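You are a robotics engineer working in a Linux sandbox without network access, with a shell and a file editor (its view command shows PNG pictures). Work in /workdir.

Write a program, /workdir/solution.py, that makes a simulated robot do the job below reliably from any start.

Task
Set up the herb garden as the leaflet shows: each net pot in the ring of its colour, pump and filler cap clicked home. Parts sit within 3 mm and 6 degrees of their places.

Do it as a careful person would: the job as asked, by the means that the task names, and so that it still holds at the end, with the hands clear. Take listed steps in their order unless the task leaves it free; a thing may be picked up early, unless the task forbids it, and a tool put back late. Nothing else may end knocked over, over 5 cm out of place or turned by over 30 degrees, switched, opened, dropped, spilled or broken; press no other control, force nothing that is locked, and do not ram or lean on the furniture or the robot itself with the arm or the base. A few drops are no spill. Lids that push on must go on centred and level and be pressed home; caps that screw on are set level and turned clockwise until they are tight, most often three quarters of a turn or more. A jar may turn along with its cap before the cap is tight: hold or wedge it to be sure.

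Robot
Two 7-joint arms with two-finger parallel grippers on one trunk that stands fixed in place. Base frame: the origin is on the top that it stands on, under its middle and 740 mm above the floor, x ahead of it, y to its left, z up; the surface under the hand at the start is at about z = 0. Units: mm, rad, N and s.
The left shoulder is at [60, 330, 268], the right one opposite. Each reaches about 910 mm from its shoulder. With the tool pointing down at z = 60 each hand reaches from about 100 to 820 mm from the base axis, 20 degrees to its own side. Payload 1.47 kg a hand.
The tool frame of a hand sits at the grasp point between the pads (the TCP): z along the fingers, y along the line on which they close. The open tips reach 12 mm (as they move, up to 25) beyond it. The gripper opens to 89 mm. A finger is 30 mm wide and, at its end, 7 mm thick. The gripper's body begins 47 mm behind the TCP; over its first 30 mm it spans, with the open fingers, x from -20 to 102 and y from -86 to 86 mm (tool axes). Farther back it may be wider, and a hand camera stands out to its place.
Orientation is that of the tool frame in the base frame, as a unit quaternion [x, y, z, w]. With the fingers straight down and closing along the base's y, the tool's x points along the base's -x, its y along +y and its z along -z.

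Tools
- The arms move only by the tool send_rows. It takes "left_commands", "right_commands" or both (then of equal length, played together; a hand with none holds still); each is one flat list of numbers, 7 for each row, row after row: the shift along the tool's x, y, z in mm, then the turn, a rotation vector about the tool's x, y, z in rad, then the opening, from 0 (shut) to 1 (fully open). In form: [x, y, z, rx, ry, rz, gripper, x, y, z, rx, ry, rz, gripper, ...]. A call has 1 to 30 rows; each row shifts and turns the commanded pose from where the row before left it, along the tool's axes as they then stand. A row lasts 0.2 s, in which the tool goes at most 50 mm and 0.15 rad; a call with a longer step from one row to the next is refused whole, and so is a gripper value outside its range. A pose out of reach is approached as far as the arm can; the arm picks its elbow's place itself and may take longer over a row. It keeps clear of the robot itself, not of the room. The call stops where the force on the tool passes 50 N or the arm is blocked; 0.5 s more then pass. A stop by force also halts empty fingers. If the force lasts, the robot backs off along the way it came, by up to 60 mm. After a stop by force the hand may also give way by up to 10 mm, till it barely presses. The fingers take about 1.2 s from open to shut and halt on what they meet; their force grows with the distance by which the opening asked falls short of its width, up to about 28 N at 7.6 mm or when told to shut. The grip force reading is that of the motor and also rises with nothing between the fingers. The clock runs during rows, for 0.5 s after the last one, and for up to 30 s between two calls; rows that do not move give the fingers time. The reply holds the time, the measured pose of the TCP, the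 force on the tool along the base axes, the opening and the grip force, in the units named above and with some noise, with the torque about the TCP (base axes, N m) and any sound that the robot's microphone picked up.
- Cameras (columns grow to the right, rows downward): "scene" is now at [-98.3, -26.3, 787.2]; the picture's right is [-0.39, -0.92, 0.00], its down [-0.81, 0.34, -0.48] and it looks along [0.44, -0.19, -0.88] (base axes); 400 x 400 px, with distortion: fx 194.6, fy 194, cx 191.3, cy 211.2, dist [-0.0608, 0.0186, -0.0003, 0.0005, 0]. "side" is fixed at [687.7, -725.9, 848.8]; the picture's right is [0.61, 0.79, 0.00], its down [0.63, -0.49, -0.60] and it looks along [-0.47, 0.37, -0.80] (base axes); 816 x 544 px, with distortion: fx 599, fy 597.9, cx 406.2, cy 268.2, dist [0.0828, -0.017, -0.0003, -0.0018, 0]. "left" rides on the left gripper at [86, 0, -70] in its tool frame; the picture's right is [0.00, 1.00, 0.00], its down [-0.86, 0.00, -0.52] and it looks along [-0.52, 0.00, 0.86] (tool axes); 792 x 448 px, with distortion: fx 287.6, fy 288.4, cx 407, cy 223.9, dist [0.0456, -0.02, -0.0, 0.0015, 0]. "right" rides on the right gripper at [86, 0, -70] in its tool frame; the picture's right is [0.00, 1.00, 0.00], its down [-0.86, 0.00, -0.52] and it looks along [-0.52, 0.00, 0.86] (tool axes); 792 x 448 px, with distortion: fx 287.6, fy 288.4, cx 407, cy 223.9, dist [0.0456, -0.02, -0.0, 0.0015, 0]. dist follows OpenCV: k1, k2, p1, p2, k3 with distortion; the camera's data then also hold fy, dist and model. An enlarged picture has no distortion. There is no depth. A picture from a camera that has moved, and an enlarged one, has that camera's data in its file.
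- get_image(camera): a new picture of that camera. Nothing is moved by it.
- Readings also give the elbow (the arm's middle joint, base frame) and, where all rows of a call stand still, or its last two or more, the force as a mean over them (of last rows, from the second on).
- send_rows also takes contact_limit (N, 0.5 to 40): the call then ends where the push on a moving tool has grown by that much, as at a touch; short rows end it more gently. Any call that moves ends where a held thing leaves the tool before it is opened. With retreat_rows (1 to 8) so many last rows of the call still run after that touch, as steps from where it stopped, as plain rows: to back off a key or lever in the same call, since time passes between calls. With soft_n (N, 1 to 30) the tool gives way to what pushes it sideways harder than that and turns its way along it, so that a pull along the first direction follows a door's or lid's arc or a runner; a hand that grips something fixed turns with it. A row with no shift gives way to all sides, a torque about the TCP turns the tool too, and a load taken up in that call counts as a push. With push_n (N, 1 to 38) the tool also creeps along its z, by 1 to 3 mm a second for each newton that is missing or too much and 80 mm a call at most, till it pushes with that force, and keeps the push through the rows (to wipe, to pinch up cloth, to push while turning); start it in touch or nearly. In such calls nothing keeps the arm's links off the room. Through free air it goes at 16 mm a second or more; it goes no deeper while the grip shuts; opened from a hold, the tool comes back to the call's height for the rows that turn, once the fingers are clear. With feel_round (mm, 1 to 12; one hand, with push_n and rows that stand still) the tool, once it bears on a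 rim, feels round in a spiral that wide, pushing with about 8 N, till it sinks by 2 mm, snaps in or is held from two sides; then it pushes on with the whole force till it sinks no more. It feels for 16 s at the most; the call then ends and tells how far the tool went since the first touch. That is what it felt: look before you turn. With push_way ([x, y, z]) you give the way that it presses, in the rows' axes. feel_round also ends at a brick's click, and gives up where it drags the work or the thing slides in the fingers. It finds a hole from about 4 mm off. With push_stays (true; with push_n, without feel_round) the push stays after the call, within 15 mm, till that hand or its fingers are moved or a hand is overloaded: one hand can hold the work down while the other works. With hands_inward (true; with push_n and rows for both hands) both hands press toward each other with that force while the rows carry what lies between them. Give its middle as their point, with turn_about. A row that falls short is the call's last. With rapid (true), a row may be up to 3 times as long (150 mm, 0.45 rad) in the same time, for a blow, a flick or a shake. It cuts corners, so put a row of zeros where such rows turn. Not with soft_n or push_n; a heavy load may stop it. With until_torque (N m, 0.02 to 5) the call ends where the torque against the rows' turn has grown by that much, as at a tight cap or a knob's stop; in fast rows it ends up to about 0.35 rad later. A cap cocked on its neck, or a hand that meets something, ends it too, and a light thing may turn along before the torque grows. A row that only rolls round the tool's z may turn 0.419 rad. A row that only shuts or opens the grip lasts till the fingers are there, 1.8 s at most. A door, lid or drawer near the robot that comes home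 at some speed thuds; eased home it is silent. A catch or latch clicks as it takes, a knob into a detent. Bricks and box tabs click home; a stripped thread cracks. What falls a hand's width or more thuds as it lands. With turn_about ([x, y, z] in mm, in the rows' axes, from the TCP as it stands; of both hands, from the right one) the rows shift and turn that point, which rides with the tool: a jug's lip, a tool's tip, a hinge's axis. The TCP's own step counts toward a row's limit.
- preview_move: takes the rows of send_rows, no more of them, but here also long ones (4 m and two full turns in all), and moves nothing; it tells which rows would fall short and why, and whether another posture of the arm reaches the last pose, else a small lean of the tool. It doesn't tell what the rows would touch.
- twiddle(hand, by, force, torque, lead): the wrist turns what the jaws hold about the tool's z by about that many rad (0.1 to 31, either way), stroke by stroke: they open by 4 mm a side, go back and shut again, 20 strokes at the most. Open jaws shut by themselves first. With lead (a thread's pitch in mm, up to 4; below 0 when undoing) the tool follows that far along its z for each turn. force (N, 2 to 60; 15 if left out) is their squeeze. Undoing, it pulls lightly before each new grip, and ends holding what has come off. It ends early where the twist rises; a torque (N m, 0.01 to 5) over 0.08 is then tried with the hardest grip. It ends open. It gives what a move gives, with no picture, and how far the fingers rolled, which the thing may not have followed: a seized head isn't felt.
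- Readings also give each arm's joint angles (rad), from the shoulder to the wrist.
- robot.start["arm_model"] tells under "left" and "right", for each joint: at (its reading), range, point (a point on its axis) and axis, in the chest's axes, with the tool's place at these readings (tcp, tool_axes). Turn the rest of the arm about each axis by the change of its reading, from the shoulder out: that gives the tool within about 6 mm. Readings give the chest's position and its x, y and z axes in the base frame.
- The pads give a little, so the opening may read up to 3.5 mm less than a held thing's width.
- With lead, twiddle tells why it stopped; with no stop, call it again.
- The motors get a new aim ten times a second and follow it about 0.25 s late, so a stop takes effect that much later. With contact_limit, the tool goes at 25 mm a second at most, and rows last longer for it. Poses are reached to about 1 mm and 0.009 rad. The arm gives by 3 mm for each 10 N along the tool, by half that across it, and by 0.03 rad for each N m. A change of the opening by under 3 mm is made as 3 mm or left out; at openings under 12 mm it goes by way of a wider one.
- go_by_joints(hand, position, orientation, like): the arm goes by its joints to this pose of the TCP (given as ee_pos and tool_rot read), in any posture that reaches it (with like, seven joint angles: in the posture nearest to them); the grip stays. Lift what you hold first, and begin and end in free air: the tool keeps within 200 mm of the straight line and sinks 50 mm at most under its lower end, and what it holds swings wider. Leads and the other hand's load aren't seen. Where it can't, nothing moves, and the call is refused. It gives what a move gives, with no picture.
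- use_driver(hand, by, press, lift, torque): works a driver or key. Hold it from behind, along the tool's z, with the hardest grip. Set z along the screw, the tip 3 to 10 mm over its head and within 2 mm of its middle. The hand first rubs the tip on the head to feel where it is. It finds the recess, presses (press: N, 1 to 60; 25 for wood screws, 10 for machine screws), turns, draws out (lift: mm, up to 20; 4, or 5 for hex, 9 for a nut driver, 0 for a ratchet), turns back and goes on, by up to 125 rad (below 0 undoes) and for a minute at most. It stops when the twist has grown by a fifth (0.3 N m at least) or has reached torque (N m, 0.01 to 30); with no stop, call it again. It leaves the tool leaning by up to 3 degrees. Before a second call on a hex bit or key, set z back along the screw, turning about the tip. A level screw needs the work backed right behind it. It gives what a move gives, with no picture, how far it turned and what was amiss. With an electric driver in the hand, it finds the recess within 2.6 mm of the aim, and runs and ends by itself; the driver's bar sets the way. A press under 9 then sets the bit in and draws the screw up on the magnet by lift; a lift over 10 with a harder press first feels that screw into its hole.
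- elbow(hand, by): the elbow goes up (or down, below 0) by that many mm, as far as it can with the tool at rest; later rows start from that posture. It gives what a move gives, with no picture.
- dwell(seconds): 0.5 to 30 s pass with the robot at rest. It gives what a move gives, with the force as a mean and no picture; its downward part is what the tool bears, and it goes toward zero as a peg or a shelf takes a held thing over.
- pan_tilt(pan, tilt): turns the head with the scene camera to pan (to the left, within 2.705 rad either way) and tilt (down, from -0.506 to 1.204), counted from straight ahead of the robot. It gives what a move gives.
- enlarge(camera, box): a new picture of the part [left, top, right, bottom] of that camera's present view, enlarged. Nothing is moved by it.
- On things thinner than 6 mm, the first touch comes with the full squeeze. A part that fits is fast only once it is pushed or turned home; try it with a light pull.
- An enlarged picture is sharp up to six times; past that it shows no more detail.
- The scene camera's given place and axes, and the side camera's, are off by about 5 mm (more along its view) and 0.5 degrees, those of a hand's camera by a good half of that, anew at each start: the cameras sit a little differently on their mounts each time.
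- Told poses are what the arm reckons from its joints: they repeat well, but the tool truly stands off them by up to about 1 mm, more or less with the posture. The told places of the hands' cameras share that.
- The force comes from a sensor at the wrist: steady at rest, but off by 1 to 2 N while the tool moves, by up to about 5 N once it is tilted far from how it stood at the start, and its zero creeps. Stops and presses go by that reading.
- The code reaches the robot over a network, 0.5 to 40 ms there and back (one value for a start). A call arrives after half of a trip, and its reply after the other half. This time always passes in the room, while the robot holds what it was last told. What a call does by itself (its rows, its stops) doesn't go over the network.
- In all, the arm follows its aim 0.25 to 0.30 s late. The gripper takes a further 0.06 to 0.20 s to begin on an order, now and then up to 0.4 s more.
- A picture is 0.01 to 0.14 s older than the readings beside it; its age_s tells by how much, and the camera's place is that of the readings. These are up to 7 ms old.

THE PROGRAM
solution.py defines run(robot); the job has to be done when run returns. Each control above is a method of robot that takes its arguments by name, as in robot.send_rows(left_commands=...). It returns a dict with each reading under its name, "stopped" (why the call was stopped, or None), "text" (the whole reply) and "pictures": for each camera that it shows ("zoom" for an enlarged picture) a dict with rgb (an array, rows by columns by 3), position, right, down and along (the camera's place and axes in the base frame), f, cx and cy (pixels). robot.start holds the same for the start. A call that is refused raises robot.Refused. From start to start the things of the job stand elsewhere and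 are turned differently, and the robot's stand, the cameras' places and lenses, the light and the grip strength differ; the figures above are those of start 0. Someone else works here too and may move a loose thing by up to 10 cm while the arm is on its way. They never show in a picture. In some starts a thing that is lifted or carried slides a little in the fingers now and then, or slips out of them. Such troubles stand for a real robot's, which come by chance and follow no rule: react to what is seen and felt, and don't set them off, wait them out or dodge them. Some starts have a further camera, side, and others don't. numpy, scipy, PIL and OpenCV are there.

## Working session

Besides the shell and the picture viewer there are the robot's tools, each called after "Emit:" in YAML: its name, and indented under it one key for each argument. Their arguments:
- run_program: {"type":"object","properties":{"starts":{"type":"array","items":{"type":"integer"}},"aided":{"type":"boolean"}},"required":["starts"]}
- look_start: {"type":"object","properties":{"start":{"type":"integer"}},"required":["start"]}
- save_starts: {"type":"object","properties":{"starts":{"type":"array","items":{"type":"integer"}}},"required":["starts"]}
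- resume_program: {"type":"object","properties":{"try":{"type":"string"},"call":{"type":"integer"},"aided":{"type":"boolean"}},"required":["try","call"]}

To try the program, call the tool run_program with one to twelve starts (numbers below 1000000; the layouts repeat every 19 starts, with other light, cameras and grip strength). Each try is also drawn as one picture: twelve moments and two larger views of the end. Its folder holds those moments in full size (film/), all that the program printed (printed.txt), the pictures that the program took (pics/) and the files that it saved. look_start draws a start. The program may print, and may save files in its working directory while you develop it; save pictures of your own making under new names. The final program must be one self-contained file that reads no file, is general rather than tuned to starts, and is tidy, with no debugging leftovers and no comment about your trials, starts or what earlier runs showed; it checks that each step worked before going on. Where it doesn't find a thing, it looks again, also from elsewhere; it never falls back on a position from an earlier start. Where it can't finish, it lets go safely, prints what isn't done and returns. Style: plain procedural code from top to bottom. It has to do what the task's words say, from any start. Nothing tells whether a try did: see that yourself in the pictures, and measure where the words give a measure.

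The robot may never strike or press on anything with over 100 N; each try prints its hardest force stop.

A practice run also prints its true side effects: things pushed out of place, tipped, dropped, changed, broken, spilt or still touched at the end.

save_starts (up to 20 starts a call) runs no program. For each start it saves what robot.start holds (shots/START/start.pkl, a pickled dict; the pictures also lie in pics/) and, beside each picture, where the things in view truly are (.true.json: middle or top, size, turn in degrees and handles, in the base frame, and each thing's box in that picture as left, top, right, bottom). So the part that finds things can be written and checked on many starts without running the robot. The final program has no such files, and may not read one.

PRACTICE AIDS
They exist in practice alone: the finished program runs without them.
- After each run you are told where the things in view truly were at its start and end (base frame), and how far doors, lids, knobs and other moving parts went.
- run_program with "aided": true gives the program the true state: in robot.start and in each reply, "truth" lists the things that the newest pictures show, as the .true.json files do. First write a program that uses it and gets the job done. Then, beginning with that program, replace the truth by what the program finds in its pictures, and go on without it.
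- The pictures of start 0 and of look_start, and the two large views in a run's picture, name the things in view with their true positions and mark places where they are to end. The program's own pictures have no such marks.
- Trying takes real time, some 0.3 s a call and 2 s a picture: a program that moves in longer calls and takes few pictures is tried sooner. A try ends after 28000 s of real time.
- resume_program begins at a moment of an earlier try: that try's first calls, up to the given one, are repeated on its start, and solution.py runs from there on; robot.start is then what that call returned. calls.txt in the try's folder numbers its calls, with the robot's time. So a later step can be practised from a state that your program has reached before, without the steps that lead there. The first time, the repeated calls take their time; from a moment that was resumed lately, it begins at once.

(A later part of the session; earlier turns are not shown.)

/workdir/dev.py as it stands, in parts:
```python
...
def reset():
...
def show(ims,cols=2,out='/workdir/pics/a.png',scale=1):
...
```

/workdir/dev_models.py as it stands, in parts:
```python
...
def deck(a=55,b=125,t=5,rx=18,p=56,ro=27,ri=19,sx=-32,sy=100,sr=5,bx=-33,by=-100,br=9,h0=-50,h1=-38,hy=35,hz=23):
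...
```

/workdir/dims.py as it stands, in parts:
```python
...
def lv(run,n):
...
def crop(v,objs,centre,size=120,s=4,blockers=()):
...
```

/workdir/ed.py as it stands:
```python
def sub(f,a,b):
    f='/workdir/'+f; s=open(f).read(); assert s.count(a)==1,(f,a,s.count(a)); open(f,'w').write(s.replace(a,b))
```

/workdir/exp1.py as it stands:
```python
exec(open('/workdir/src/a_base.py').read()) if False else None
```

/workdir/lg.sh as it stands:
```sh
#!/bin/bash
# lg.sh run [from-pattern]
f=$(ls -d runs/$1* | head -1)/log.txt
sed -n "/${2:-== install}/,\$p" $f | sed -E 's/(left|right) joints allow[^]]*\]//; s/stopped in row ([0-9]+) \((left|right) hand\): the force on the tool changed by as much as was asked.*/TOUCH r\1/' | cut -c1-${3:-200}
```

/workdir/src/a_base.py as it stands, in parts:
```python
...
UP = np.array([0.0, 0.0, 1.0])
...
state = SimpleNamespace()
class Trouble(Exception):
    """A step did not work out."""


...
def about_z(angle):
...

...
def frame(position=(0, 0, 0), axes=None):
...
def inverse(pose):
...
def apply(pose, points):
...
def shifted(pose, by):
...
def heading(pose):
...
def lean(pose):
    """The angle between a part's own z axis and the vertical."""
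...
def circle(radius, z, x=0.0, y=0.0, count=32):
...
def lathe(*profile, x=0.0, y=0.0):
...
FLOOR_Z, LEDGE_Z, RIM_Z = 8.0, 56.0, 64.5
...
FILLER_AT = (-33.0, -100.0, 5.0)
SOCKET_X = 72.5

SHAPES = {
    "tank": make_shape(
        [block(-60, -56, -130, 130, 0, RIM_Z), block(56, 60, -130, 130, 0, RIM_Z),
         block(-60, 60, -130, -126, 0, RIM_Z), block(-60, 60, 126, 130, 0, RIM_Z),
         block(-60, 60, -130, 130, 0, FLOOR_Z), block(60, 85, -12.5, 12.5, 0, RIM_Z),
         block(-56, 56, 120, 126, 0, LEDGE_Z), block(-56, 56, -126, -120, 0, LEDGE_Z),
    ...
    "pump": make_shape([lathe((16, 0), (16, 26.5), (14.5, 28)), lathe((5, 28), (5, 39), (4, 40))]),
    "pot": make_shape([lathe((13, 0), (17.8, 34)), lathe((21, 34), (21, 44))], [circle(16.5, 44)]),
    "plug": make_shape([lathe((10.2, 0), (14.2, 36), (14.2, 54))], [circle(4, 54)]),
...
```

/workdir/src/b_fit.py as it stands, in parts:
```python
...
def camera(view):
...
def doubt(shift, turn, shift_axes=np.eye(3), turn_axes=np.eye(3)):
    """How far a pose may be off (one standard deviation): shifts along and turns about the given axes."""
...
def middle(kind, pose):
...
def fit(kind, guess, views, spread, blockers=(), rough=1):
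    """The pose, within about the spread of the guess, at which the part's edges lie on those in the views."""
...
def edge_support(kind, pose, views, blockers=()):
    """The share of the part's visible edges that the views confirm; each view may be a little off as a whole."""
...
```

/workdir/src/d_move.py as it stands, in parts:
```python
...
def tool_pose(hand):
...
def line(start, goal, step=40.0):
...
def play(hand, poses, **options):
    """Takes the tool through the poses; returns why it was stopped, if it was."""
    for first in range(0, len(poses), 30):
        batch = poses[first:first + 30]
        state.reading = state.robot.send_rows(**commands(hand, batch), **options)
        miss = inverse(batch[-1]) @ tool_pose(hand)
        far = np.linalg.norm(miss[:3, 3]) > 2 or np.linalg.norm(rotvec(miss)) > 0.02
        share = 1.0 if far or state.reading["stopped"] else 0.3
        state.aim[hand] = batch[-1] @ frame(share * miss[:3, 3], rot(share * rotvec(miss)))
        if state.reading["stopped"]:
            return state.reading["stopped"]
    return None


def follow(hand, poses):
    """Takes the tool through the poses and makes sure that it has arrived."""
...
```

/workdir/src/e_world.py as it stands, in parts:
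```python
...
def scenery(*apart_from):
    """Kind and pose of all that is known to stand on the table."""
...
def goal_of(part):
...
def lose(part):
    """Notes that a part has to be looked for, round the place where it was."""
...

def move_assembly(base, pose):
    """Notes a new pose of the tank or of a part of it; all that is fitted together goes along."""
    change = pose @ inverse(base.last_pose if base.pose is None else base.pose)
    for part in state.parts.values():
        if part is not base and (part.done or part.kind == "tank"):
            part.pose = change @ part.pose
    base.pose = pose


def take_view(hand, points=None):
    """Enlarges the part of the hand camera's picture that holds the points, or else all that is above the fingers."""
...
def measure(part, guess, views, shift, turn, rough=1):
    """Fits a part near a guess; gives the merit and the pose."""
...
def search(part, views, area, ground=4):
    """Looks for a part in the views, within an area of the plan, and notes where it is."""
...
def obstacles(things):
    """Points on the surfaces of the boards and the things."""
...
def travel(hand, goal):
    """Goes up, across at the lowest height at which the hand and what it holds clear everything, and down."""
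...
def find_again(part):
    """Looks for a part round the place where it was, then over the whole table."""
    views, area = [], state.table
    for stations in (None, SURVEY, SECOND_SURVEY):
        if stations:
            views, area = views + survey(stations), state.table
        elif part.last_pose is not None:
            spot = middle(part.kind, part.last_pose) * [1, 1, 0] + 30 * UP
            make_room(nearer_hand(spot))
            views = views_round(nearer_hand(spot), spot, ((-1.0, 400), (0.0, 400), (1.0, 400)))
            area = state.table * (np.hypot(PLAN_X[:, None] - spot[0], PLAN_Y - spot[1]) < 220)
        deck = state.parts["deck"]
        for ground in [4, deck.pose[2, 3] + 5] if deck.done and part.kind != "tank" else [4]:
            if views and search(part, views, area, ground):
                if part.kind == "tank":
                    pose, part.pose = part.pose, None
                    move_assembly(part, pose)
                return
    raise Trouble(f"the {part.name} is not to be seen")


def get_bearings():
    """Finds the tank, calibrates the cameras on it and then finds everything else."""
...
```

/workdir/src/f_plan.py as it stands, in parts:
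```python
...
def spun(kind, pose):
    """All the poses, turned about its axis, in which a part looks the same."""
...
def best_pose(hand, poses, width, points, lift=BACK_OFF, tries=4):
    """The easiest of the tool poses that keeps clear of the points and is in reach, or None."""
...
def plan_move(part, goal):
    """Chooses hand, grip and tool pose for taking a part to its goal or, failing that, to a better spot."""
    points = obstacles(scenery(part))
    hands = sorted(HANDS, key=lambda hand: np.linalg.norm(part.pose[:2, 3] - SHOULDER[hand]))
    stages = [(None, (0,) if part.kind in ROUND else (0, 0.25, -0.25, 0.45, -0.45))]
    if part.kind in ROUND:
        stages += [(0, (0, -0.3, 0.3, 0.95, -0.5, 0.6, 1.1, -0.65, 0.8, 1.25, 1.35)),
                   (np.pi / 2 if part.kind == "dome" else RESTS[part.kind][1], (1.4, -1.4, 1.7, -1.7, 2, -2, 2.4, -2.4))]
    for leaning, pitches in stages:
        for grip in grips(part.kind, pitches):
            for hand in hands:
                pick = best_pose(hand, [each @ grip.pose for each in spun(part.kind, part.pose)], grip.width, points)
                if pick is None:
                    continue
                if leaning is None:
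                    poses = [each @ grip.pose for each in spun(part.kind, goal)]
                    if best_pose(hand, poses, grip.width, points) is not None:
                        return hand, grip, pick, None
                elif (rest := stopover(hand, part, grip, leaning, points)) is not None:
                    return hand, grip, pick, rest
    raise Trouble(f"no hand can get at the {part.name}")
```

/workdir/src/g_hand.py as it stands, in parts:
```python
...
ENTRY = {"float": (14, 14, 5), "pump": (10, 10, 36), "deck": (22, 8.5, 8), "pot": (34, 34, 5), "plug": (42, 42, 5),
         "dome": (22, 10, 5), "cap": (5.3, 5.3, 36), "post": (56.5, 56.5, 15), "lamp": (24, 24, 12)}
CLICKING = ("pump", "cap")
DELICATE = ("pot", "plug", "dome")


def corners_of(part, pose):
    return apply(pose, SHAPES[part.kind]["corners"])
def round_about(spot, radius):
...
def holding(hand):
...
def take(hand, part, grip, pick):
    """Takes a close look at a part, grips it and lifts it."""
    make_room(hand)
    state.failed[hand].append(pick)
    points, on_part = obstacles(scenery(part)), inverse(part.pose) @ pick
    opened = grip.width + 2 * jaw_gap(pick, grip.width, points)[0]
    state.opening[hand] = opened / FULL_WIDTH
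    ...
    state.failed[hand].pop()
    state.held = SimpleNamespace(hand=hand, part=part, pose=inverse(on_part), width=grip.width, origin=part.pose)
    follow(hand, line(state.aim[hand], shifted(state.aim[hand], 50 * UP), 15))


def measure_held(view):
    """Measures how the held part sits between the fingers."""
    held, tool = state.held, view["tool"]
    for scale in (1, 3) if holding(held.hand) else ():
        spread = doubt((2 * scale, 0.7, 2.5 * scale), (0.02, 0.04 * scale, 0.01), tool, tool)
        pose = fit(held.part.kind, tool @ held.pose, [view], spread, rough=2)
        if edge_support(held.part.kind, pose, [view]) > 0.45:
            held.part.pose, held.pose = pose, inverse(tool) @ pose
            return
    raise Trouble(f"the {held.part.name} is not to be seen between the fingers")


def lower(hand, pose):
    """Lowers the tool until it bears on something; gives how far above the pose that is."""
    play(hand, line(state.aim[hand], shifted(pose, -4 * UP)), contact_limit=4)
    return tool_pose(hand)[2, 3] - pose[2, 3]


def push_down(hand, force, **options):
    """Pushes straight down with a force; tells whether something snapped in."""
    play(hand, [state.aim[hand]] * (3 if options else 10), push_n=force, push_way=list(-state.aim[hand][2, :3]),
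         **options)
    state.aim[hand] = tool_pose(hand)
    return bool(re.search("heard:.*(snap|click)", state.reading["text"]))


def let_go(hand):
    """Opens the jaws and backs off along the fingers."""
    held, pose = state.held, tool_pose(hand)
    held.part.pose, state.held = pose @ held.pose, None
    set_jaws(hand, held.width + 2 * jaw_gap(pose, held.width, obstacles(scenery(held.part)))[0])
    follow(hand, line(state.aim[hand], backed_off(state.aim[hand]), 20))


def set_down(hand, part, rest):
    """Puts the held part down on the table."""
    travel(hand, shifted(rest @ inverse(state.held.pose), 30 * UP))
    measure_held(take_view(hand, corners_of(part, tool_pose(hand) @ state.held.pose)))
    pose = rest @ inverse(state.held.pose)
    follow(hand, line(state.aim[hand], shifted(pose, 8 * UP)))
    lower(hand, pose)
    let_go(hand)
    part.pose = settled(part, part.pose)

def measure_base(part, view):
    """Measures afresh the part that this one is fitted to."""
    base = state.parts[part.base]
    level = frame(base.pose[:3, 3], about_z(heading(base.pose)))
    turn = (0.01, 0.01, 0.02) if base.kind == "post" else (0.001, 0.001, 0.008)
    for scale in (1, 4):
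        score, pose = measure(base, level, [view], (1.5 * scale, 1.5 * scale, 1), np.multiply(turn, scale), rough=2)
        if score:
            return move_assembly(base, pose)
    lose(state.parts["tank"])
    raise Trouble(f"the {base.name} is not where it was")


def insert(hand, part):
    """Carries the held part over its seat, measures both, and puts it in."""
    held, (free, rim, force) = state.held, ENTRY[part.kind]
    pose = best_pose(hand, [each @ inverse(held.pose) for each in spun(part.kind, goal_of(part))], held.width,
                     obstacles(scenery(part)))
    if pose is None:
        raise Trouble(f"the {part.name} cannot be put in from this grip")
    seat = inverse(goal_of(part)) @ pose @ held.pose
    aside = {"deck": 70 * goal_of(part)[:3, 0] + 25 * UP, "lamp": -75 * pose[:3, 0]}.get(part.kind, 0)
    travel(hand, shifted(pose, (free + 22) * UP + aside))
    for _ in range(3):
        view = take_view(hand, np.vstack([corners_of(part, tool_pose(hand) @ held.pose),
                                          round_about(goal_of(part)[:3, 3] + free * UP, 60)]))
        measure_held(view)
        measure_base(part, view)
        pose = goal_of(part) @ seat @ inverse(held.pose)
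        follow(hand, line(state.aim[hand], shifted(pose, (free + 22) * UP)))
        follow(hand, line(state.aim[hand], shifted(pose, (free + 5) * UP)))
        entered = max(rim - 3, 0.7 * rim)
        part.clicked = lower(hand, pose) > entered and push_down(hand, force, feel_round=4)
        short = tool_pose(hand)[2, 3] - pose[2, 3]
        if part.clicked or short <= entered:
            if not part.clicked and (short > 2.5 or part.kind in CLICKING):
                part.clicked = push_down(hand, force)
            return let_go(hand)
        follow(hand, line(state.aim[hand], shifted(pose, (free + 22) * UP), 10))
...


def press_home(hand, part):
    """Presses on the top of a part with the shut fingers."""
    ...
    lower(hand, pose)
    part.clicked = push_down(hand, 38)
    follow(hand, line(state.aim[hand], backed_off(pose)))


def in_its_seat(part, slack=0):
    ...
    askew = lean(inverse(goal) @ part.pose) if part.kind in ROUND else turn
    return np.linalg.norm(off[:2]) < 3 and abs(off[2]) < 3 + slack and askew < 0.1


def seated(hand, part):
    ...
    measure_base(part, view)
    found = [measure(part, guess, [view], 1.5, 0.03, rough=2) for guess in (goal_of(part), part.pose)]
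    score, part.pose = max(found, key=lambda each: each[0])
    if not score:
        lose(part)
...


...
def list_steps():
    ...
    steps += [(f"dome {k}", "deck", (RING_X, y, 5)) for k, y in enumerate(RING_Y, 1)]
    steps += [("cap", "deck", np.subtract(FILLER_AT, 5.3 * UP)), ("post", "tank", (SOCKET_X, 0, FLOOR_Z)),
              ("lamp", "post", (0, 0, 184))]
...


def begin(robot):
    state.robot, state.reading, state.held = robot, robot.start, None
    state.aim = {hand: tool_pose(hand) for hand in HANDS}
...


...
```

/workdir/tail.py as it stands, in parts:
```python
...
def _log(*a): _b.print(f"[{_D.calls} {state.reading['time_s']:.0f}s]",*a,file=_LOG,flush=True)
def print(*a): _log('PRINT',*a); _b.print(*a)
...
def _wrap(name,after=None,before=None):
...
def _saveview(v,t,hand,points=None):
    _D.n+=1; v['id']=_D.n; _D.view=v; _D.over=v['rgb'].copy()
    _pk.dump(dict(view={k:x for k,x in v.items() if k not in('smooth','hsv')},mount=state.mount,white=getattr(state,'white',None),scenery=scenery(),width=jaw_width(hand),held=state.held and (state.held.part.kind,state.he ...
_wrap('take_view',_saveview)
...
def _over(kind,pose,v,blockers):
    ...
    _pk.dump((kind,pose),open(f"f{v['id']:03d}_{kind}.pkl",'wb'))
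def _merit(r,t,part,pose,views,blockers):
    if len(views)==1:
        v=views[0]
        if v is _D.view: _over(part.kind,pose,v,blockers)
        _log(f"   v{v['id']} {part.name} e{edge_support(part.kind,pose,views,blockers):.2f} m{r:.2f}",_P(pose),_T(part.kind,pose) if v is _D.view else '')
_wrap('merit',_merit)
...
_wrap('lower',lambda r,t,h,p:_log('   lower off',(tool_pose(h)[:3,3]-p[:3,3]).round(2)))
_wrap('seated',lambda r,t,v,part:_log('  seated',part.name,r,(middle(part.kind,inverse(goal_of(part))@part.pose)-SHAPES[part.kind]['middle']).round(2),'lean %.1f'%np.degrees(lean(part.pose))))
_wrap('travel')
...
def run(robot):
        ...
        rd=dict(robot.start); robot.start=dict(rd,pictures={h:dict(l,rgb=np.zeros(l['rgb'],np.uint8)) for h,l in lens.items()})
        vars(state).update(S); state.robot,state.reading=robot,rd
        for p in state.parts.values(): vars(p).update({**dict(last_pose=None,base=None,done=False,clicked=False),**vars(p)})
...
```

```bash
cd /workdir; ./lg.sh 015 "install pump" 175 | grep -v "preview\| tank e\| deck e" | sed -E 's/ true z / z/; s/polar.*rest/rest/; s/^\[([0-9]+) [0-9]+s\] +/\1 /' | awk '/install plug 3/{skip=1} /install dome 1/{skip=0} /install purple/{skip=1} /install plug 1/{skip=0} /install dome 2/{skip=1} /install dome 4/{skip=0} !skip' | head -100
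```

```text
114 == install pump
116 plan pump [464.9, -76.8, 8.0] yaw 0.0 lean 0.0 -> right w 32 pitch 0.00 rest None 0.4s
119 v32 pump e0.82 m1.73 [464.3, -76.7, 8.2] yaw -0.0 lean 0.1 
122 jaws 22.0 -> 31.2 23.3
127 v33 in hand e0.63 d [ 1.7 -0.6 -1. ] [3. 1. 0.] 
130 lower off [0.22 0.88 4.32]
131 rows {'push_n': 36} pos [274.6, 69.5, 41.4] F [-9.7, -9.9, 34.8] w 31.2 |  heard: snap
135 v34 pump e0.68 m1.68 [273.9, 68.9, 8.2] yaw 0.0 lean 0.3 
135 v34 pump e0.68 m1.67 [273.8, 68.8, 8.1] yaw -39.8 lean 0.4 
135 seated pump True [-0.37  0.13  0.14] lean 0.3
135 == install deck
140 plan deck [234.1, 409.7, 18.9] yaw 5.7 lean 0.0 -> left w 11.2 pitch 0.25 rest None 0.1s
146 jaws 1.2 -> 12.0 27.8
151 v36 in hand e0.86 d [ 1.2 -0.5 -0.7] [-0. -2. -0.] | err [0.7, -0.6, 0.6] z[124.0, 148.0] tilt 0
154 lower off [ 0.27 -0.26  1.32]
157 seated deck True [-0.52  0.2   0.82] lean 0.4
157 == install green pot
169 plan green pot [169.5, -262.7, 0.0] yaw -0.0 lean 0.0 -> right w 42 pitch -0.30 rest [360.0, -400.0, 0.0] yaw 150.0 le
172 v38 green pot e0.94 m1.59 [169.9, -262.4, 1.0] yaw -0.0 lean 0.5 | err [0.7, -0.5, 1.0] z[0.0, 44.0] tilt 0
175 jaws 38.0 -> 41.6 17.9
180 v39 in hand e0.88 d [ 0.9 -0.6 -0.8] [ 3. -5.  0.] | err [-1.6, -0.4, 1.7] z[28.0, 72.0] tilt 0
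182 lower off [ 0.74 -0.14  1.52]
186 plan green pot [360.7, -400.1, 0.0] yaw 150.0 lean 0.0 -> right w 42 pitch 0.00 rest None 0.5s
189 v40 green pot e0.92 m1.92 [361.8, -400.4, 1.4] yaw 150.0 lean 0.5 | err [-0.4, -0.3, 1.4] z[0.0, 44.0] tilt 0
192 jaws 38.0 -> 41.6 18.7
198 v41 in hand e0.84 d [ 1.1 -0.7 -0.9] [ 6. -0.  0.] | err [-0.6, 0.2, 1.4] z[83.0, 127.0] tilt 0
201 lower off [-0.04  0.25  0.81]
204 v42 green pot e0.88 m1.58 [322.6, 202.2, 28.5] yaw 0.0 lean 0.1 | err [-1.5, -0.8, 1.5] z[27.0, 71.0] tilt 0
204 v42 green pot e0.91 m1.61 [322.5, 202.2, 28.5] yaw -139.1 lean 0.1 | err [-1.5, -0.8, 1.5] z[27.0, 71.0] tilt 0
204 seated green pot True [-1.09 -1.4  -0.36] lean 0.1
261 == install plug 1
263 plan plug 1 [366.0, -308.2, 8.0] yaw -0.0 lean 0.0 -> right w 28.4 pitch 0.00 rest None 0.5s
266 v52 plug 1 e0.94 m1.87 [364.5, -308.1, 8.6] yaw -0.0 lean 0.5 | err [-1.2, -0.1, 0.6] z[8.0, 62.0] tilt 0
271 PRINT the fingers did not close on the plug 1
273 plan plug 1 [364.5, -308.1, 8.6] yaw -0.0 lean 0.5 -> right w 28.4 pitch 0.00 rest None 0.5s
276 v53 plug 1 e0.27 m0.00 [365.0, -315.0, 8.9] yaw 0.0 lean 1.0 | err [-2.3, -64.6, 14.9] z[3.0, 39.0] tilt 83
276 PRINT the plug 1 is not where it was
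285 search plug 1 [366.5, -222.7, 18.1] yaw -99.6 lean 82.8 0.6s
287 plan plug 1 [366.5, -222.7, 18.1] yaw -99.6 lean 82.8 -> right w 28.4 pitch -0.30 rest [360.0, -400.0, 0.0] yaw 180.
290 v57 plug 1 e0.84 m1.80 [366.8, -224.7, 17.8] yaw -98.9 lean 82.2 | err [-0.5, -1.4, 0.5] z[3.0, 39.0] tilt 83
293 PRINT the fingers met something on the way to the plug 1
295 plan plug 1 [366.8, -224.7, 17.8] yaw -98.9 lean 82.2 -> right w 28.4 pitch 0.95 rest [360.0, -400.0, 0.0] yaw -120
298 v58 plug 1 e0.92 m1.85 [366.2, -223.4, 18.1] yaw -99.4 lean 82.7 | err [-1.2, -0.2, 0.5] z[3.0, 39.0] tilt 83
301 jaws 24.4 -> 26.8 7.1
305 v59 in hand e0.86 d [-0.8 -0.7  0.5] [  7. -20.   3.] | err [-0.4, 0.6, -1.7] z[29.0, 84.0] tilt 1
307 lower off [ 0.28  0.4  -0.56]
311 plan plug 1 [360.3, -399.8, 0.0] yaw -119.8 lean 0.0 -> right w 28.4 pitch 0.00 rest None 0.4s
314 v60 plug 1 e0.95 m1.87 [359.0, -400.0, 0.6] yaw -119.8 lean 0.5 | err [-0.8, -0.1, 0.6] z[0.0, 54.0] tilt 0
317 jaws 24.4 -> 27.2 6.0
322 v61 in hand e0.78 d [-2.2 -1.   1.8] [13. -4.  0.] | err [-2.3, -3.5, -2.0] z[94.0, 148.0] tilt 1
325 lower off [ 0.43  0.17 -1.03]
328 v62 plug 1 e0.85 m1.70 [324.4, 202.7, 29.8] yaw -0.1 lean 0.8 | err [-1.4, -1.0, -0.2] z[30.0, 84.0] tilt 0
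328 v62 plug 1 e0.85 m1.69 [324.5, 202.5, 29.7] yaw -43.3 lean 0.8 | err [-1.3, -1.1, -0.3] z[30.0, 84.0] tilt 0
328 seated plug 1 True [1.34 0.78 0.57] lean 0.8
328 == install plug 2
330 plan plug 2 [419.6, -242.0, 8.0] yaw 0.0 lean 0.0 -> right w 28.4 pitch 0.00 rest None 0.5s
333 v63 plug 2 e0.91 m1.84 [419.3, -242.9, 8.5] yaw -0.0 lean 0.6 | err [-0.6, -0.6, 0.5] z[8.0, 62.0] tilt 0
336 jaws 24.4 -> 27.2 5.4
341 v64 in hand e0.76 d [-0.2 -0.8  2.7] [7. 7. 0.] | err [-0.7, -3.2, -1.9] z[92.0, 146.0] tilt 1
344 lower off [ 0.07  0.16 -0.9 ]
347 v65 plug 2 e0.84 m1.67 [323.9, 146.9, 29.9] yaw -0.1 lean 0.7 | err [-1.0, -1.8, -0.1] z[30.0, 84.0] tilt 0
347 v65 plug 2 e0.84 m1.68 [324.2, 146.8, 29.9] yaw 4.8 lean 0.8 | err [-0.9, -1.8, -0.1] z[30.0, 84.0] tilt 0
347 seated plug 2 True [0.95 1.   0.66] lean 0.8
385 == install dome 1
387 plan dome 1 [319.9, -152.5, 8.0] yaw -0.0 lean 0.0 -> right w 50 pitch 0.00 rest None 0.7s
390 v72 dome 1 e0.78 m1.78 [319.3, -152.8, 8.0] yaw -0.0 lean 0.3 | err [-0.7, -0.7, -0.0] z[8.0, 44.0] tilt 0
393 jaws 46.0 -> 49.2 16.3
398 v73 in hand e0.78 d [ 1.4 -0.6 -0.9] [ 8. -4.  1.] | err [-0.7, -0.7, 0.8] z[105.0, 141.0] tilt 0
401 lower off [0.31 0.39 9.91]
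402 rows {'push_n': 5, 'feel_round': 4} pos [322.4, 199.8, 97.1] F [-0.5, -2.0, 7.6] w 49.2 |  the right tool went since the first touch: [0.1, -1.7, -0.5]
406 v74 dome 1 e0.74 m1.74 [322.5, 199.6, 60.9] yaw -0.0 lean 0.4 | err [-0.6, -0.4, -0.1] z[61.0, 97.0] tilt 0
406 v74 dome 1 e0.73 m1.73 [322.5, 199.5, 60.9] yaw 12.0 lean 0.4 | err [-0.6, -0.4, -0.1] z[61.0, 97.0] tilt 0
406 seated dome 1 True [-0.6  -2.25 -0.24] lean 0.4
444 == install dome 4
446 plan dome 4 [482.8, -337.2, 2.6] yaw 0.0 lean 6.0 -> right w 50 pitch 0.00 rest None 0.4s
449 v81 dome 4 e0.76 m1.76 [481.4, -335.6, 5.2] yaw 0.7 lean 14.0 | err [-1.2, -0.7, -0.3] z[-2.0, 49.0] tilt 14
452 jaws 46.0 -> 49.2 17.9
457 v82 in hand e0.77 d [ 1.7 -0.6 -1.3] [ -1. -11.  -0.] | err [-0.7, -0.6, 0.9] z[105.0, 141.0] tilt 0
460 lower off [ 0.23 -0.82 -0.06]
463 v83 dome 4 e0.75 m1.75 [323.4, 32.4, 60.6] yaw 0.2 lean 0.2 | err [-0.6, -0.6, -0.4] z[61.0, 97.0] tilt 0
463 v83 dome 4 e0.73 m1.73 [323.4, 32.5, 60.5] yaw 63.9 lean 0.2 | err [-0.6, -0.6, -0.5] z[61.0, 97.0] tilt 0
463 seated dome 4 True [ 0.23 -1.76 -0.75] lean 0.2
463 == install cap
465 plan cap [497.4, -232.6, 8.0] yaw 0.0 lean 0.0 -> right w 24.8 pitch 0.00 rest None 0.3s
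468 v84 cap e0.88 m1.86 [497.6, -232.2, 8.6] yaw -0.0 lean 0.2 
471 jaws 14.8 -> 24.8 24.3
476 v85 in hand e0.85 d [ 1.  -0.5  0.1] [ 3. -8.  1.] 
479 rows {'contact_limit': 4} pos [271.4, 18.7, 90.5] F [2.1, 2.7, -2.7] w 24.8 |  heard: snap TOUCH r1
479 lower off [0.84 1.1  2.89]
480 rows {'push_n': 36} pos [273.0, 20.4, 85.8] F [-4.3, -11.4, 35.5] w 24.8 | 
484 v86 cap e0.82 m1.80 [272.7, 19.4, 56.4] yaw 0.2 lean 0.2 
484 v86 cap e0.84 m1.82 [272.7, 19.4, 56.2] yaw -2.6 lean 0.2 
488 jaws 0.0 -> 0.0 23.3
490 lower off [ 0.   -0.21  0.04]
491 rows {'push_n': 38} pos [273.2, 19.6, 97.4] F [-10.1, -17.3, 39.1] w 0.0 | 
494 v87 cap e0.80 m1.77 [273.2, 19.9, 56.0] yaw 0.1 lean 0.1 
494 v87 cap e0.81 m1.78 [273.2, 19.9, 56.0] yaw -2.6 lean 0.2 
494 seated cap True [0.04 0.09 0.01] lean 0.2
494 seated cap True [0.04 0.09 0.01] lean 0.2
494 == install post
```

```bash
cd /workdir && ls -l --time-style=+%T runs/015_start2/{v029,v087,v090}.pkl runs/015_start2/film.png | awk '{print $6,$7}'; ./lg.sh 015 "install post" 250 | sed -E 's/ true z / z/; s/^\[([0-9]+) [0-9]+s\] +/\1 /' | head -24; ./lg.sh 015 "install dome 1" 170 | grep " deck e\|seated\|lower" | sed -E 's/ true z.*//; s/^\[([0-9]+) [0-9]+s\] +/\1 /' | head -16
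```

```text
00:00:00 runs/015_start2/film.png
15:05:58 runs/015_start2/v029.pkl
15:16:51 runs/015_start2/v087.pkl
15:17:36 runs/015_start2/v090.pkl
494 == install post
499 plan post [438.5, 329.0, 5.8] yaw 5.7 lean 0.0 -> left w 16 pitch 0.00 polar [378.51, -0.0, 172.19, 0.1, -0.0, -0.0] rest None 0.1s
502 v88 post e0.93 m1.93 [438.0, 329.7, 6.7] yaw 5.7 lean 0.1 | err [0.0, -0.2, -1.3] z[8.0, 178.0] tilt 0
505 jaws 6.0 -> 16.0 22.5
510 v89 in hand e0.84 d [ 1.4 -0.7 -3. ] [ 3.  0. -1.] | err [-0.0, -0.5, 2.2] z[86.0, 256.0] tilt 0
510 v89 tank e0.64 m1.64 [307.1, 119.1, -0.6] yaw 0.0 lean 0.0 
513 lower off [ 0.15 -0.09 14.65]
514 rows {'push_n': 15} pos [380.2, 118.1, 185.4] F [-1.7, 4.3, 14.3] w 16.0 | 
518 v90 tank e0.70 m1.70 [307.3, 118.7, -0.4] yaw 0.0 lean 0.1 
518 v90 post e0.62 m1.62 [386.1, 118.2, 9.9] yaw -0.7 lean 3.9 | err [1.3, -0.9, -10.3] z[20.0, 190.0] tilt 0
518 v90 post e0.85 m1.85 [381.2, 118.8, 19.2] yaw 0.1 lean 0.6 | err [1.4, -1.0, -0.8] z[20.0, 190.0] tilt 0
518 seated post False [ 0.7   0.31 11.62] lean 0.6
520 plan post [381.2, 118.8, 19.2] yaw 0.1 lean 0.6 -> left w 16 pitch 0.00 polar [382.82, -0.58, 185.62, 0.58, 0.0, -0.01] rest None 0.1s
523 v91 post e0.87 m1.87 [380.0, 119.2, 19.0] yaw 0.1 lean 0.3 | err [0.5, -0.6, -1.0] z[20.0, 190.0] tilt 0
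526 jaws 6.0 -> 16.0 24.8
531 v92 in hand e0.63 d [ 1.4 -0.5  2.5] [ 6. 62. -2.] | err [1.0, -0.1, -3.8] z[87.0, 257.0] tilt 0
531 v92 tank e0.65 m1.65 [307.3, 118.8, -0.6] yaw 0.0 lean 0.0 
534 lower off [ 0.34 -0.21 52.49]
535 rows {'push_n': 15} pos [386.3, 118.0, 228.0] F [0.4, 2.4, 14.5] w 16.0 | 
539 v93 tank e0.71 m1.71 [307.5, 119.3, -0.4] yaw 0.0 lean 0.0 
539 v93 post e0.40 m0.00 [381.6, 117.5, 6.9] yaw 1.9 lean 1.7 | err [-56.9, -11.5, 44.9] z[-1.0, 94.0] tilt 118
539 v93 post e0.36 m0.00 [385.5, 116.8, 59.5] yaw 0.5 lean 2.3 | err [-56.7, -12.7, 97.4] z[-1.0, 94.0] tilt 118
539 !! seated the post is not in its seat
539 PRINT the post is not in its seat
398 v73 deck e0.85 m1.85 [305.0, 118.4, 56.2] yaw -0.0 lean 0.0 | err [-1.0, -0.6, -0.5]
401 lower off [0.31 0.39 9.91]
406 v74 deck e0.82 m1.82 [305.0, 117.9, 56.2] yaw -0.0 lean 0.0 | err [-1.0, -1.1, -0.6]
406 seated dome 1 True [-0.6  -2.25 -0.24] lean 0.4
419 v76 deck e0.70 m1.70 [304.9, 117.8, 56.3] yaw -0.0 lean 0.0 | err [-1.1, -1.1, -0.5]
422 lower off [0.06 0.33 0.64]
425 v77 deck e0.73 m1.73 [304.8, 117.8, 56.1] yaw -0.0 lean 0.0 | err [-1.2, -1.2, -0.6]
425 seated dome 2 True [-0.3  -0.92 -0.12] lean 0.2
438 v79 deck e0.66 m1.66 [305.0, 118.1, 57.0] yaw 0.1 lean 0.0 | err [-1.0, -0.9, 0.3]
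441 lower off [-0.01 -0.01  0.17]
444 v80 deck e0.75 m1.75 [305.1, 118.1, 56.3] yaw 0.1 lean 0.0 | err [-0.9, -0.9, -0.4]
444 seated dome 3 True [ 0.42 -0.91 -0.63] lean 0.3
457 v82 deck e0.76 m1.76 [305.1, 118.0, 56.8] yaw 0.1 lean 0.0 | err [-0.9, -1.0, 0.0]
460 lower off [ 0.23 -0.82 -0.06]
463 v83 deck e0.74 m1.74 [304.9, 118.1, 56.4] yaw 0.2 lean 0.0 | err [-1.1, -0.9, -0.4]
463 seated dome 4 True [ 0.23 -1.76 -0.75] lean 0.2
```

```bash
cd /workdir && python - <<'E'
exec(open('dims.py').read())
reset()
ims=[]
for n,k in ((73,'dome'),(74,'dome'),(61,'plug'),(89,'post'),(92,'post'),(85,'cap')):
    v,F,D=lv('015',n); p=F[k]
    c=middle(k,p) if k!='post' else apply(p,[0,0,50])
    ims.append(crop(v,[] if k=='dome' else [(k,p)],c,140 if n!=74 else 130,2))
show(ims,3)
E
```

```text
(no output)
```

View /workdir/pics/a.png

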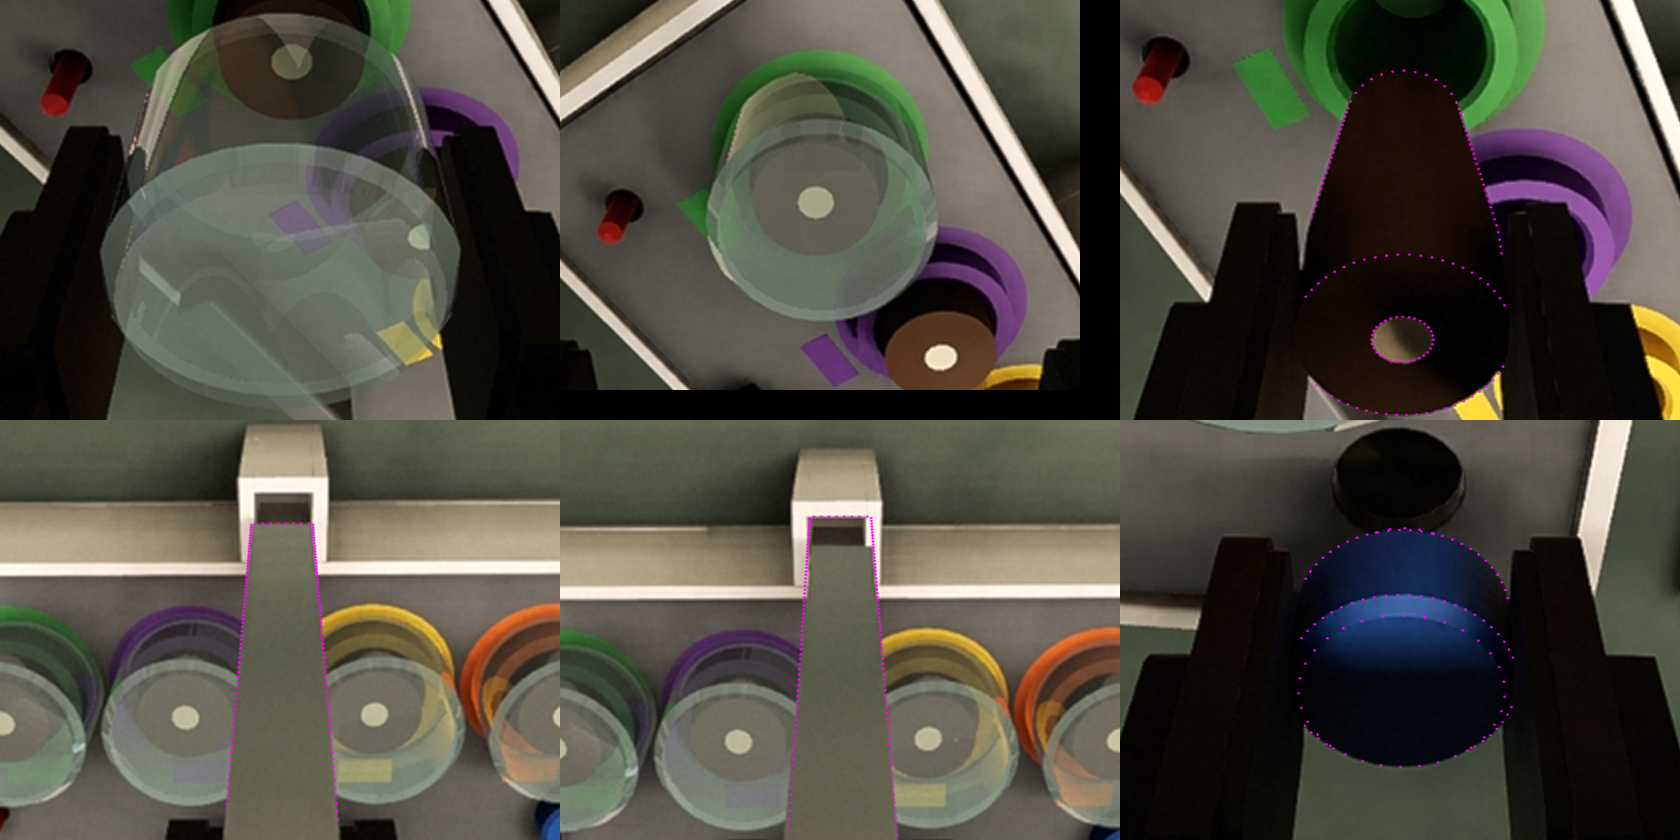

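```bash
cd /workdir && python - <<'E'
exec(open('dims.py').read())
reset()
log=open('runs/015_start2/log.txt').read()
for n in (30,36,37,41,42,44,45,47,48,50,51,61,62,64,65,67,70,73,74,76,77,79,80,82,83,85):
    v,F,D=lv('015',n)
    sc=D['scenery']; tank=[p for k,p in sc if k=='tank'][0]; deck=[p for k,p in sc if k=='deck'][0]
    tank=frame(tank[:3,3],about_z(heading(tank)))
    bl=[(k,F.get(k,p) if D['held'] and k==D['held'][0] and np.linalg.norm(p[:2,3]-tank[:2,3])>160 else p) for k,p in sc if k not in('dome',)]
    if D['held']: bl.append((D['held'][0],F[D['held'][0]]))
    t=fit('tank',tank,[v],doubt((2,2,3),(.0005,.0005,.008)),[b for b in bl if b[0]!='tank'],2)
    s=f"v{n} tank {t[:3,3].round(1)} e{edge_support('tank',t,[v],[b for b in bl if b[0]!='tank']):.2f}"
    if n>36:
        d=fit('deck',frame(deck[:3,3],about_z(heading(deck))),[v],doubt((2,2,3),(.0005,.0005,.008)),[b for b in bl if b[0]!='deck'],2)
        s+=f" deck-tank {(d[:3,3]-t[:3,3]-[0,0,56]).round(1)}"
    m=re.findall(rf"v{n} (in hand|\w+ pot|plug \d|dome \d|float).*err (\[.*?\])",log)
    print(s,m[-1] if m else '')
E
```

```text
v30 tank [306.5 119.5  -0.7] e0.63 ('in hand', '[-0.9, -1.1, 0.2]')
v36 tank [307.1 119.3  -0.4] e0.81 ('in hand', '[0.7, -0.6, 0.6]')
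v37 tank [307.  119.1  -0. ] e0.89 deck-tank [-0.5  0.2  1. ] 
v41 tank [305.8 119.   -0.1] e0.79 deck-tank [-0.3  0.5  1. ] ('in hand', '[-0.6, 0.2, 1.4]')
v42 tank [305.5 119.1   0.1] e0.82 deck-tank [0.2 0.5 1.8] ('green pot', '[-1.5, -0.8, 1.5]')
v44 tank [305.6 119.1  -0.2] e0.91 deck-tank [-0.4 -0.6  0.6] ('in hand', '[-0.2, 0.1, 1.2]')
v45 tank [305.7 119.1  -0.1] e0.91 deck-tank [-0.6 -1.1  0.4] ('purple pot', '[-0.9, -0.8, 1.3]')
v47 tank [306.2 118.7  -0.4] e0.91 deck-tank [-0.5 -0.7  0.8] ('in hand', '[-0.5, 0.3, 1.5]')
v48 tank [306.  118.9  -0.6] e0.92 deck-tank [-0.7 -0.8  0.8] ('yellow pot', '[-0.9, -0.7, 1.1]')
v50 tank [305.8 119.2  -0.4] e0.77 deck-tank [-0.7 -1.2  0.7] ('in hand', '[-0.2, 0.2, 0.7]')
v51 tank [305.7 119.   -0.6] e0.87 deck-tank [-0.9 -0.9  0.7] ('orange pot', '[-0.5, -0.1, 1.0]')
v61 tank [305.9 118.8  -0.4] e0.68 deck-tank [-0.8 -0.9  0.7] ('in hand', '[-2.3, -3.5, -2.0]')
v62 tank [305.9 118.8  -0.5] e0.69 deck-tank [-0.8 -0.6  0.7] ('plug 1', '[-1.3, -1.1, -0.3]')
v64 tank [306.1 118.7  -0.4] e0.90 deck-tank [-0.9 -0.4  0.7] ('in hand', '[-0.7, -3.2, -1.9]')
v65 tank [306.  118.8  -0.4] e0.85 deck-tank [-0.8 -0.6  0.6] ('plug 2', '[-0.9, -1.8, -0.1]')
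v67 tank [305.9 118.7  -0.5] e0.93 deck-tank [-0.8 -0.5  0.9] ('in hand', '[-1.7, -3.2, -1.4]')
v70 tank [305.9 118.6  -0.4] e0.90 deck-tank [-0.7 -0.4  0.9] ('in hand', '[-2.3, -2.9, -1.5]')
v73 tank [305.7 118.6  -0.2] e0.76 deck-tank [1.2 1.  2.4] ('in hand', '[-0.7, -0.7, 0.8]')
v74 tank [305.9 119.   -0.1] e0.83 deck-tank [-0.9 -1.1  0.3] ('dome 1', '[-0.6, -0.4, -0.1]')
v76 tank [305.8 118.9  -0.2] e0.88 deck-tank [-1.  -0.9  0.5] ('in hand', '[-0.5, -0.4, 0.5]')
v77 tank [305.7 119.   -0.1] e0.89 deck-tank [-0.9 -1.2  0.2] ('dome 2', '[-1.5, -1.1, 0.1]')
v79 tank [306.2 118.8  -0.3] e0.88 deck-tank [-1.2 -0.7  1.5] ('in hand', '[-0.8, -0.8, 0.6]')
v80 tank [306.  119.   -0.2] e0.91 deck-tank [-0.8 -0.9  0.5] ('dome 3', '[-0.4, -0.7, -0.3]')
v82 tank [306.1 118.9  -0.1] e0.86 deck-tank [-0.9 -1.   0.9] ('in hand', '[-0.7, -0.6, 0.9]')
v83 tank [305.9 119.   -0.4] e0.90 deck-tank [-0.9 -0.9  0.3] ('dome 4', '[-0.6, -0.6, -0.5]')
v85 tank [307.5 119.1   1.5] e0.88 deck-tank [-2.8 -1.  -1.6] 
```

```bash
cd /workdir && python - <<'E'
from ed import sub
sub('src/a_base.py','''lathe((13, 0), (17.8, 34)), lathe((21, 34), (21, 44))], [circle(16.5, 44)]''','''lathe((13.1, 0), (18, 34)), lathe((21.2, 34), (21.2, 44))], [circle(16.65, 44)]''')
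sub('src/a_base.py','SOCKET_X = 72.5','SOCKET_X, SOCKET_Z = 72.5, 20.0')
sub('src/g_hand.py','(SOCKET_X, 0, FLOOR_Z))','(SOCKET_X, 0, SOCKET_Z))')
sub('src/g_hand.py','"post": (56.5, 56.5, 15)','"post": (44.5, 44.5, 15)')
sub('src/d_move.py','''        miss = inverse(batch[-1]) @ tool_pose(hand)
        far''','''        state.snapped |= bool(re.search("heard:.*(snap|click)", state.reading["text"]))
        miss = inverse(batch[-1]) @ tool_pose(hand)
        far''')
sub('src/g_hand.py','state.robot, state.reading, state.held = robot, robot.start, None','state.robot, state.reading, state.held, state.snapped = robot, robot.start, None, False')
sub('src/g_hand.py','''DELICATE = ("pot", "plug", "dome")
''','''DELICATE = ("pot", "plug", "dome")
# A squeezed plug looks narrower to the hand's camera, and a squeezed dome bulges.
SIZE_IN_GRIP = {"plug": 0.967, "dome": 1.01}
''')
sub('src/g_hand.py','''    state.held = SimpleNamespace(hand=hand, part=part, pose=inverse(on_part), width=grip.width, origin=part.pose)
''','''    in_hand = inverse(tool_pose(hand)) @ part.pose
    state.held = SimpleNamespace(hand=hand, part=part, pose=in_hand, width=grip.width, origin=part.pose)
''')
s=open('src/g_hand.py').read()
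def repl(name,nxt,new):
    global s
    a=s.index('def '+name+'('); b=s.index('def '+nxt+'('); s=s[:a]+new.lstrip('\n')+'\n\n'+s[b:]
repl('measure_held','lower','''
def measure_held(view):
    """Measures how the held part sits between the fingers, in which it may have slid."""
    held, tool, kind, eye = state.held, view["tool"], state.held.part.kind, camera(view)[:3, 3]

    def nearer(pose, ratio):
        return shifted(pose, (middle(kind, pose) - eye) * (ratio - 1))

    ratio, found = SIZE_IN_GRIP.get(kind, 1), []
    for scale in (0.5, 1, 3, 6):
        spread = doubt((2 * scale, 0.7, 2 * scale), (0.02, 0.03 * scale, 0.01), tool, tool)
        pose = fit(kind, nearer(tool @ held.pose, 1 / ratio), [view], spread, rough=2)
        found.append((edge_support(kind, pose, [view]) - 0.01 * scale, nearer(pose, ratio)))
    support, pose = max(found, key=lambda each: each[0])
    if support < 0.42 or not holding(held.hand):
        raise Trouble(f"the {held.part.name} is not to be seen between the fingers")
    held.part.pose, held.pose = pose, inverse(tool) @ pose
''')
repl('lower','let_go','''
def lower(hand, pose):
    """Lowers the tool until it bears on something; gives how far above the pose that is."""
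    play(hand, line(state.aim[hand], shifted(pose, -4 * UP)), contact_limit=4)
    return tool_pose(hand)[2, 3] - pose[2, 3]


def push_down(hand, pose, force, rows, **options):
    """Pushes straight down with a force; gives how far above the pose that leaves the tool."""
    play(hand, [state.aim[hand]] * rows, push_n=force, push_way=list(-state.aim[hand][2, :3]), **options)
    state.aim[hand] = tool_pose(hand)
    return tool_pose(hand)[2, 3] - pose[2, 3]


def work_in(hand, part, pose):
    """Lowers the held part, feels for its seat if it bears on the rim, and pushes it home; tells whether it is in."""
    _, rim, force = ENTRY[part.kind]
    state.snapped = False
    short = lower(hand, pose)
    if short > 0.7 * rim and not state.snapped:
        short = push_down(hand, pose, 5, 5)
    if short > 0.7 * rim and not state.snapped:
        short = push_down(hand, pose, force, 3, feel_round=4)
    if short > 0.7 * rim and not state.snapped:
        return False
    if part.kind in CLICKING or short > 2:
        push_down(hand, pose, 12 if state.snapped else force, 10)
    part.clicked = state.snapped
    return True
''')
repl('measure_base','insert','''
def measure_base(part, view):
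    """Measures afresh the tank and, where this part is fitted to another one, that too."""
    tank, base = state.parts["tank"], state.parts[part.base]
    level = frame(tank.pose[:3, 3], about_z(heading(tank.pose)))
    for scale in (1, 4):
        score, pose = measure(tank, level, [view], (1.5 * scale, 1.5 * scale, 1), (0.001, 0.001, 0.008 * scale), 2)
        if score:
            move_assembly(pose)
            break
    if score and base is not tank:
        turn = (0.01, 0.01, 0.02) if base.kind == "post" else (0.0005, 0.0005, 0.004)
        score, pose = measure(base, goal_of(base), [view], (0.8, 0.8, 0.2), turn, rough=2)
        base.pose = pose if score else base.pose
    if not score:
        lose(tank)
        raise Trouble(f"the {base.name} is not where it was")
''')
repl('insert','press_home','''
def insert(hand, part):
    """Carries the held part over its seat, measures both, and puts it in."""
    held, free = state.held, ENTRY[part.kind][0]
    pose = best_pose(hand, [each @ inverse(held.pose) for each in spun(part.kind, goal_of(part))], held.width,
                     obstacles(scenery(part)))
    if pose is None:
        raise Trouble(f"the {part.name} cannot be put in from this grip")
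    seat = inverse(goal_of(part)) @ pose @ held.pose
    aside = {"deck": 70 * goal_of(part)[:3, 0] + 25 * UP, "lamp": -75 * pose[:3, 0]}.get(part.kind, 0)
    travel(hand, shifted(pose, (free + 22) * UP + aside))
    for _ in range(3):
        view = take_view(hand, np.vstack([corners_of(part, tool_pose(hand) @ held.pose),
                                          round_about(goal_of(part)[:3, 3] + free * UP, 60)]))
        measure_held(view)
        measure_base(part, view)
        pose = goal_of(part) @ seat @ inverse(held.pose)
        follow(hand, line(state.aim[hand], shifted(pose, (free + 22) * UP)))
        follow(hand, line(state.aim[hand], shifted(pose, (free + 5) * UP)))
        if work_in(hand, part, pose):
            return let_go(hand)
        follow(hand, line(state.aim[hand], shifted(pose, (free + 22) * UP), 10))
        follow(hand, line(state.aim[hand], shifted(pose, (free + 22) * UP + aside)))
    raise Trouble(f"the {part.name} does not go in")
''')
open('src/g_hand.py','w').write(s)
sub('src/g_hand.py','''    part.clicked = push_down(hand, 38)
''','''    push_down(hand, pose, 38, 12)
''')
sub('src/g_hand.py','''    return np.linalg.norm(off[:2]) < 3 and abs''','''    return np.linalg.norm(off[:2]) < (2 if part.kind == "dome" else 3) and abs''')
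sub('src/g_hand.py','''    found = [measure(part, guess, [view], 1.5, 0.03, rough=2) for guess in (goal_of(part), part.pose)]
    score, part.pose = max(found, key=lambda each: each[0])
''','''    home = measure(part, goal_of(part), [view], (1.5, 1.5, 0.4), 0.02, rough=2)
    astray = measure(part, part.pose, [view], 3, 0.06, rough=2)
    score, part.pose = astray if astray[0] > home[0] + 0.06 else home
''')
sub('src/e_world.py','''def move_assembly(base, pose):
    """Notes a new pose of the tank or of a part of it; all that is fitted together goes along."""
    change = pose @ inverse(base.last_pose if base.pose is None else base.pose)
    for part in state.parts.values():
        if part is not base and (part.done or part.kind == "tank"):
            part.pose = change @ part.pose
    base.pose = pose
''','''def move_assembly(pose):
    """Notes a new pose of the tank; all that is fitted to it goes along."""
    change = pose @ inverse(state.parts["tank"].pose)
    for part in state.parts.values():
        if part.done or part.kind == "tank":
            part.pose = change @ part.pose
''')
sub('src/e_world.py','''                    pose, part.pose = part.pose, None
                    move_assembly(part, pose)
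''','''                    pose, part.pose = part.pose, part.last_pose
                    move_assembly(pose)
''')
sub('src/e_world.py','''    raise Trouble(f"the {part.name} is not to be seen")


def get_bearings''','''    raise Hopeless(f"the {part.name} is not to be seen")


def get_bearings''')
sub('src/a_base.py','''    """A step did not work out."""
''','''    """A step did not work out, but may do so at another try."""


class Hopeless(Exception):
    """The job cannot be finished."""
''')
sub('src/f_plan.py','''        stages += [(0, (0, -0.3, 0.3, 0.95, -0.5, 0.6, 1.1, -0.65, 0.8, 1.25, 1.35)),
''','''        stages += [(0, sorted((0, -0.3, 0.3, -0.5, -0.65, 0.6, 0.8, 0.95, 1.1, 1.25, 1.35),
                              key=lambda pitch: abs(pitch - 0.62 * lean(part.pose)))),
''')
sub('tail.py','vars(state).update(S);','state.snapped=False; vars(state).update(S);')
sub('tail.py',"white=getattr(state,'white',None),","white=getattr(state,'white',None),truth=getattr(_D,'truth',None),")
sub('tail.py','''def _merit(r,t,part,pose,views,blockers):
    if len(views)==1:
        v=views[0]
        if v is _D.view: _over(part.kind,pose,v,blockers)
''','''def _merit(r,t,part,pose,views,blockers):
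    if len(views)==1 and views[0] is _D.view:
        v=views[0]; _over(part.kind,pose,v,blockers)
''')
sub('tail.py',"_wrap('seated',lambda r,t,v,part:_log('  seated',part.name,r,(middle(part.kind,inverse(goal_of(part))@part.pose)-SHAPES[part.kind]['middle']).round(2),","_wrap('seated',lambda r,t,v,part:_log('  seated',part.name,r,(middle(part.kind,inverse(goal_of(part))@part.pose)-SHAPES[part.kind]['middle']).round(1),")
E
cat > lg.sh <<'E'
#!/bin/bash
# lg.sh run [from-pattern] [width]
f=$(ls -d runs/$1* | head -1)/log.txt
sed -n "/${2:-== install}/,\$p" $f | sed -E 's/(left|right) joints allow[^]]*\]//; s/stopped in row ([0-9]+) \((left|right) hand\): the force on the tool changed by as much as was asked.*/TOUCH r\1/; s/ true z / z/; s/^\[([0-9]+) [0-9]+s\] +/\1 /; s/the (left|right) tool went since the first touch/went/; s/; the commanded pose is now the measured one//' | cut -c1-${3:-200}
E
cat > sm.py <<'E'
import sys,glob,re
for run in sorted(sum((glob.glob('/workdir/runs/'+a+'*') for a in sys.argv[1:]),[])):
    L=open(run+'/log.txt').read().split('\n'); out=[]; cur=None
    for l in L:
        m=re.match(r'\[(\d+) (\d+)s\] +(.*)',l)
        if not m:
            if l.strip(): out.append('\n   '+l[:150])
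            continue
        n,t,x=m.groups()
        if x.startswith('== install'): out.append(' '+x[11:].replace(' pot','').replace(' ',''))
        elif x.startswith('plan') and 'rest None' not in x: out.append('+s')
        elif 'feel_round' in x: out.append('+f')
        elif x.startswith('PRINT'): out.append(f'<{n}:{x[6:90]}>')
        elif x.startswith('seated'):
            v=[float(z) for z in re.search(r'\[(.*?)\]',x).group(1).split()]
            if 'False' in x or max(map(abs,v))>1.6: out.append(('!' if 'False' in x else '~')+str(v).replace(' ',''))
        if 'heard' in x and 'snap' not in x: out.append('('+re.search(r'heard: (\w+)',x).group(1)+')')
        elif 'heard' in x: out.append('*')
    print(run.split('/')[-1],f'{t}s:',''.join(out))
E
python build.py
```

```text
1568 lines
```

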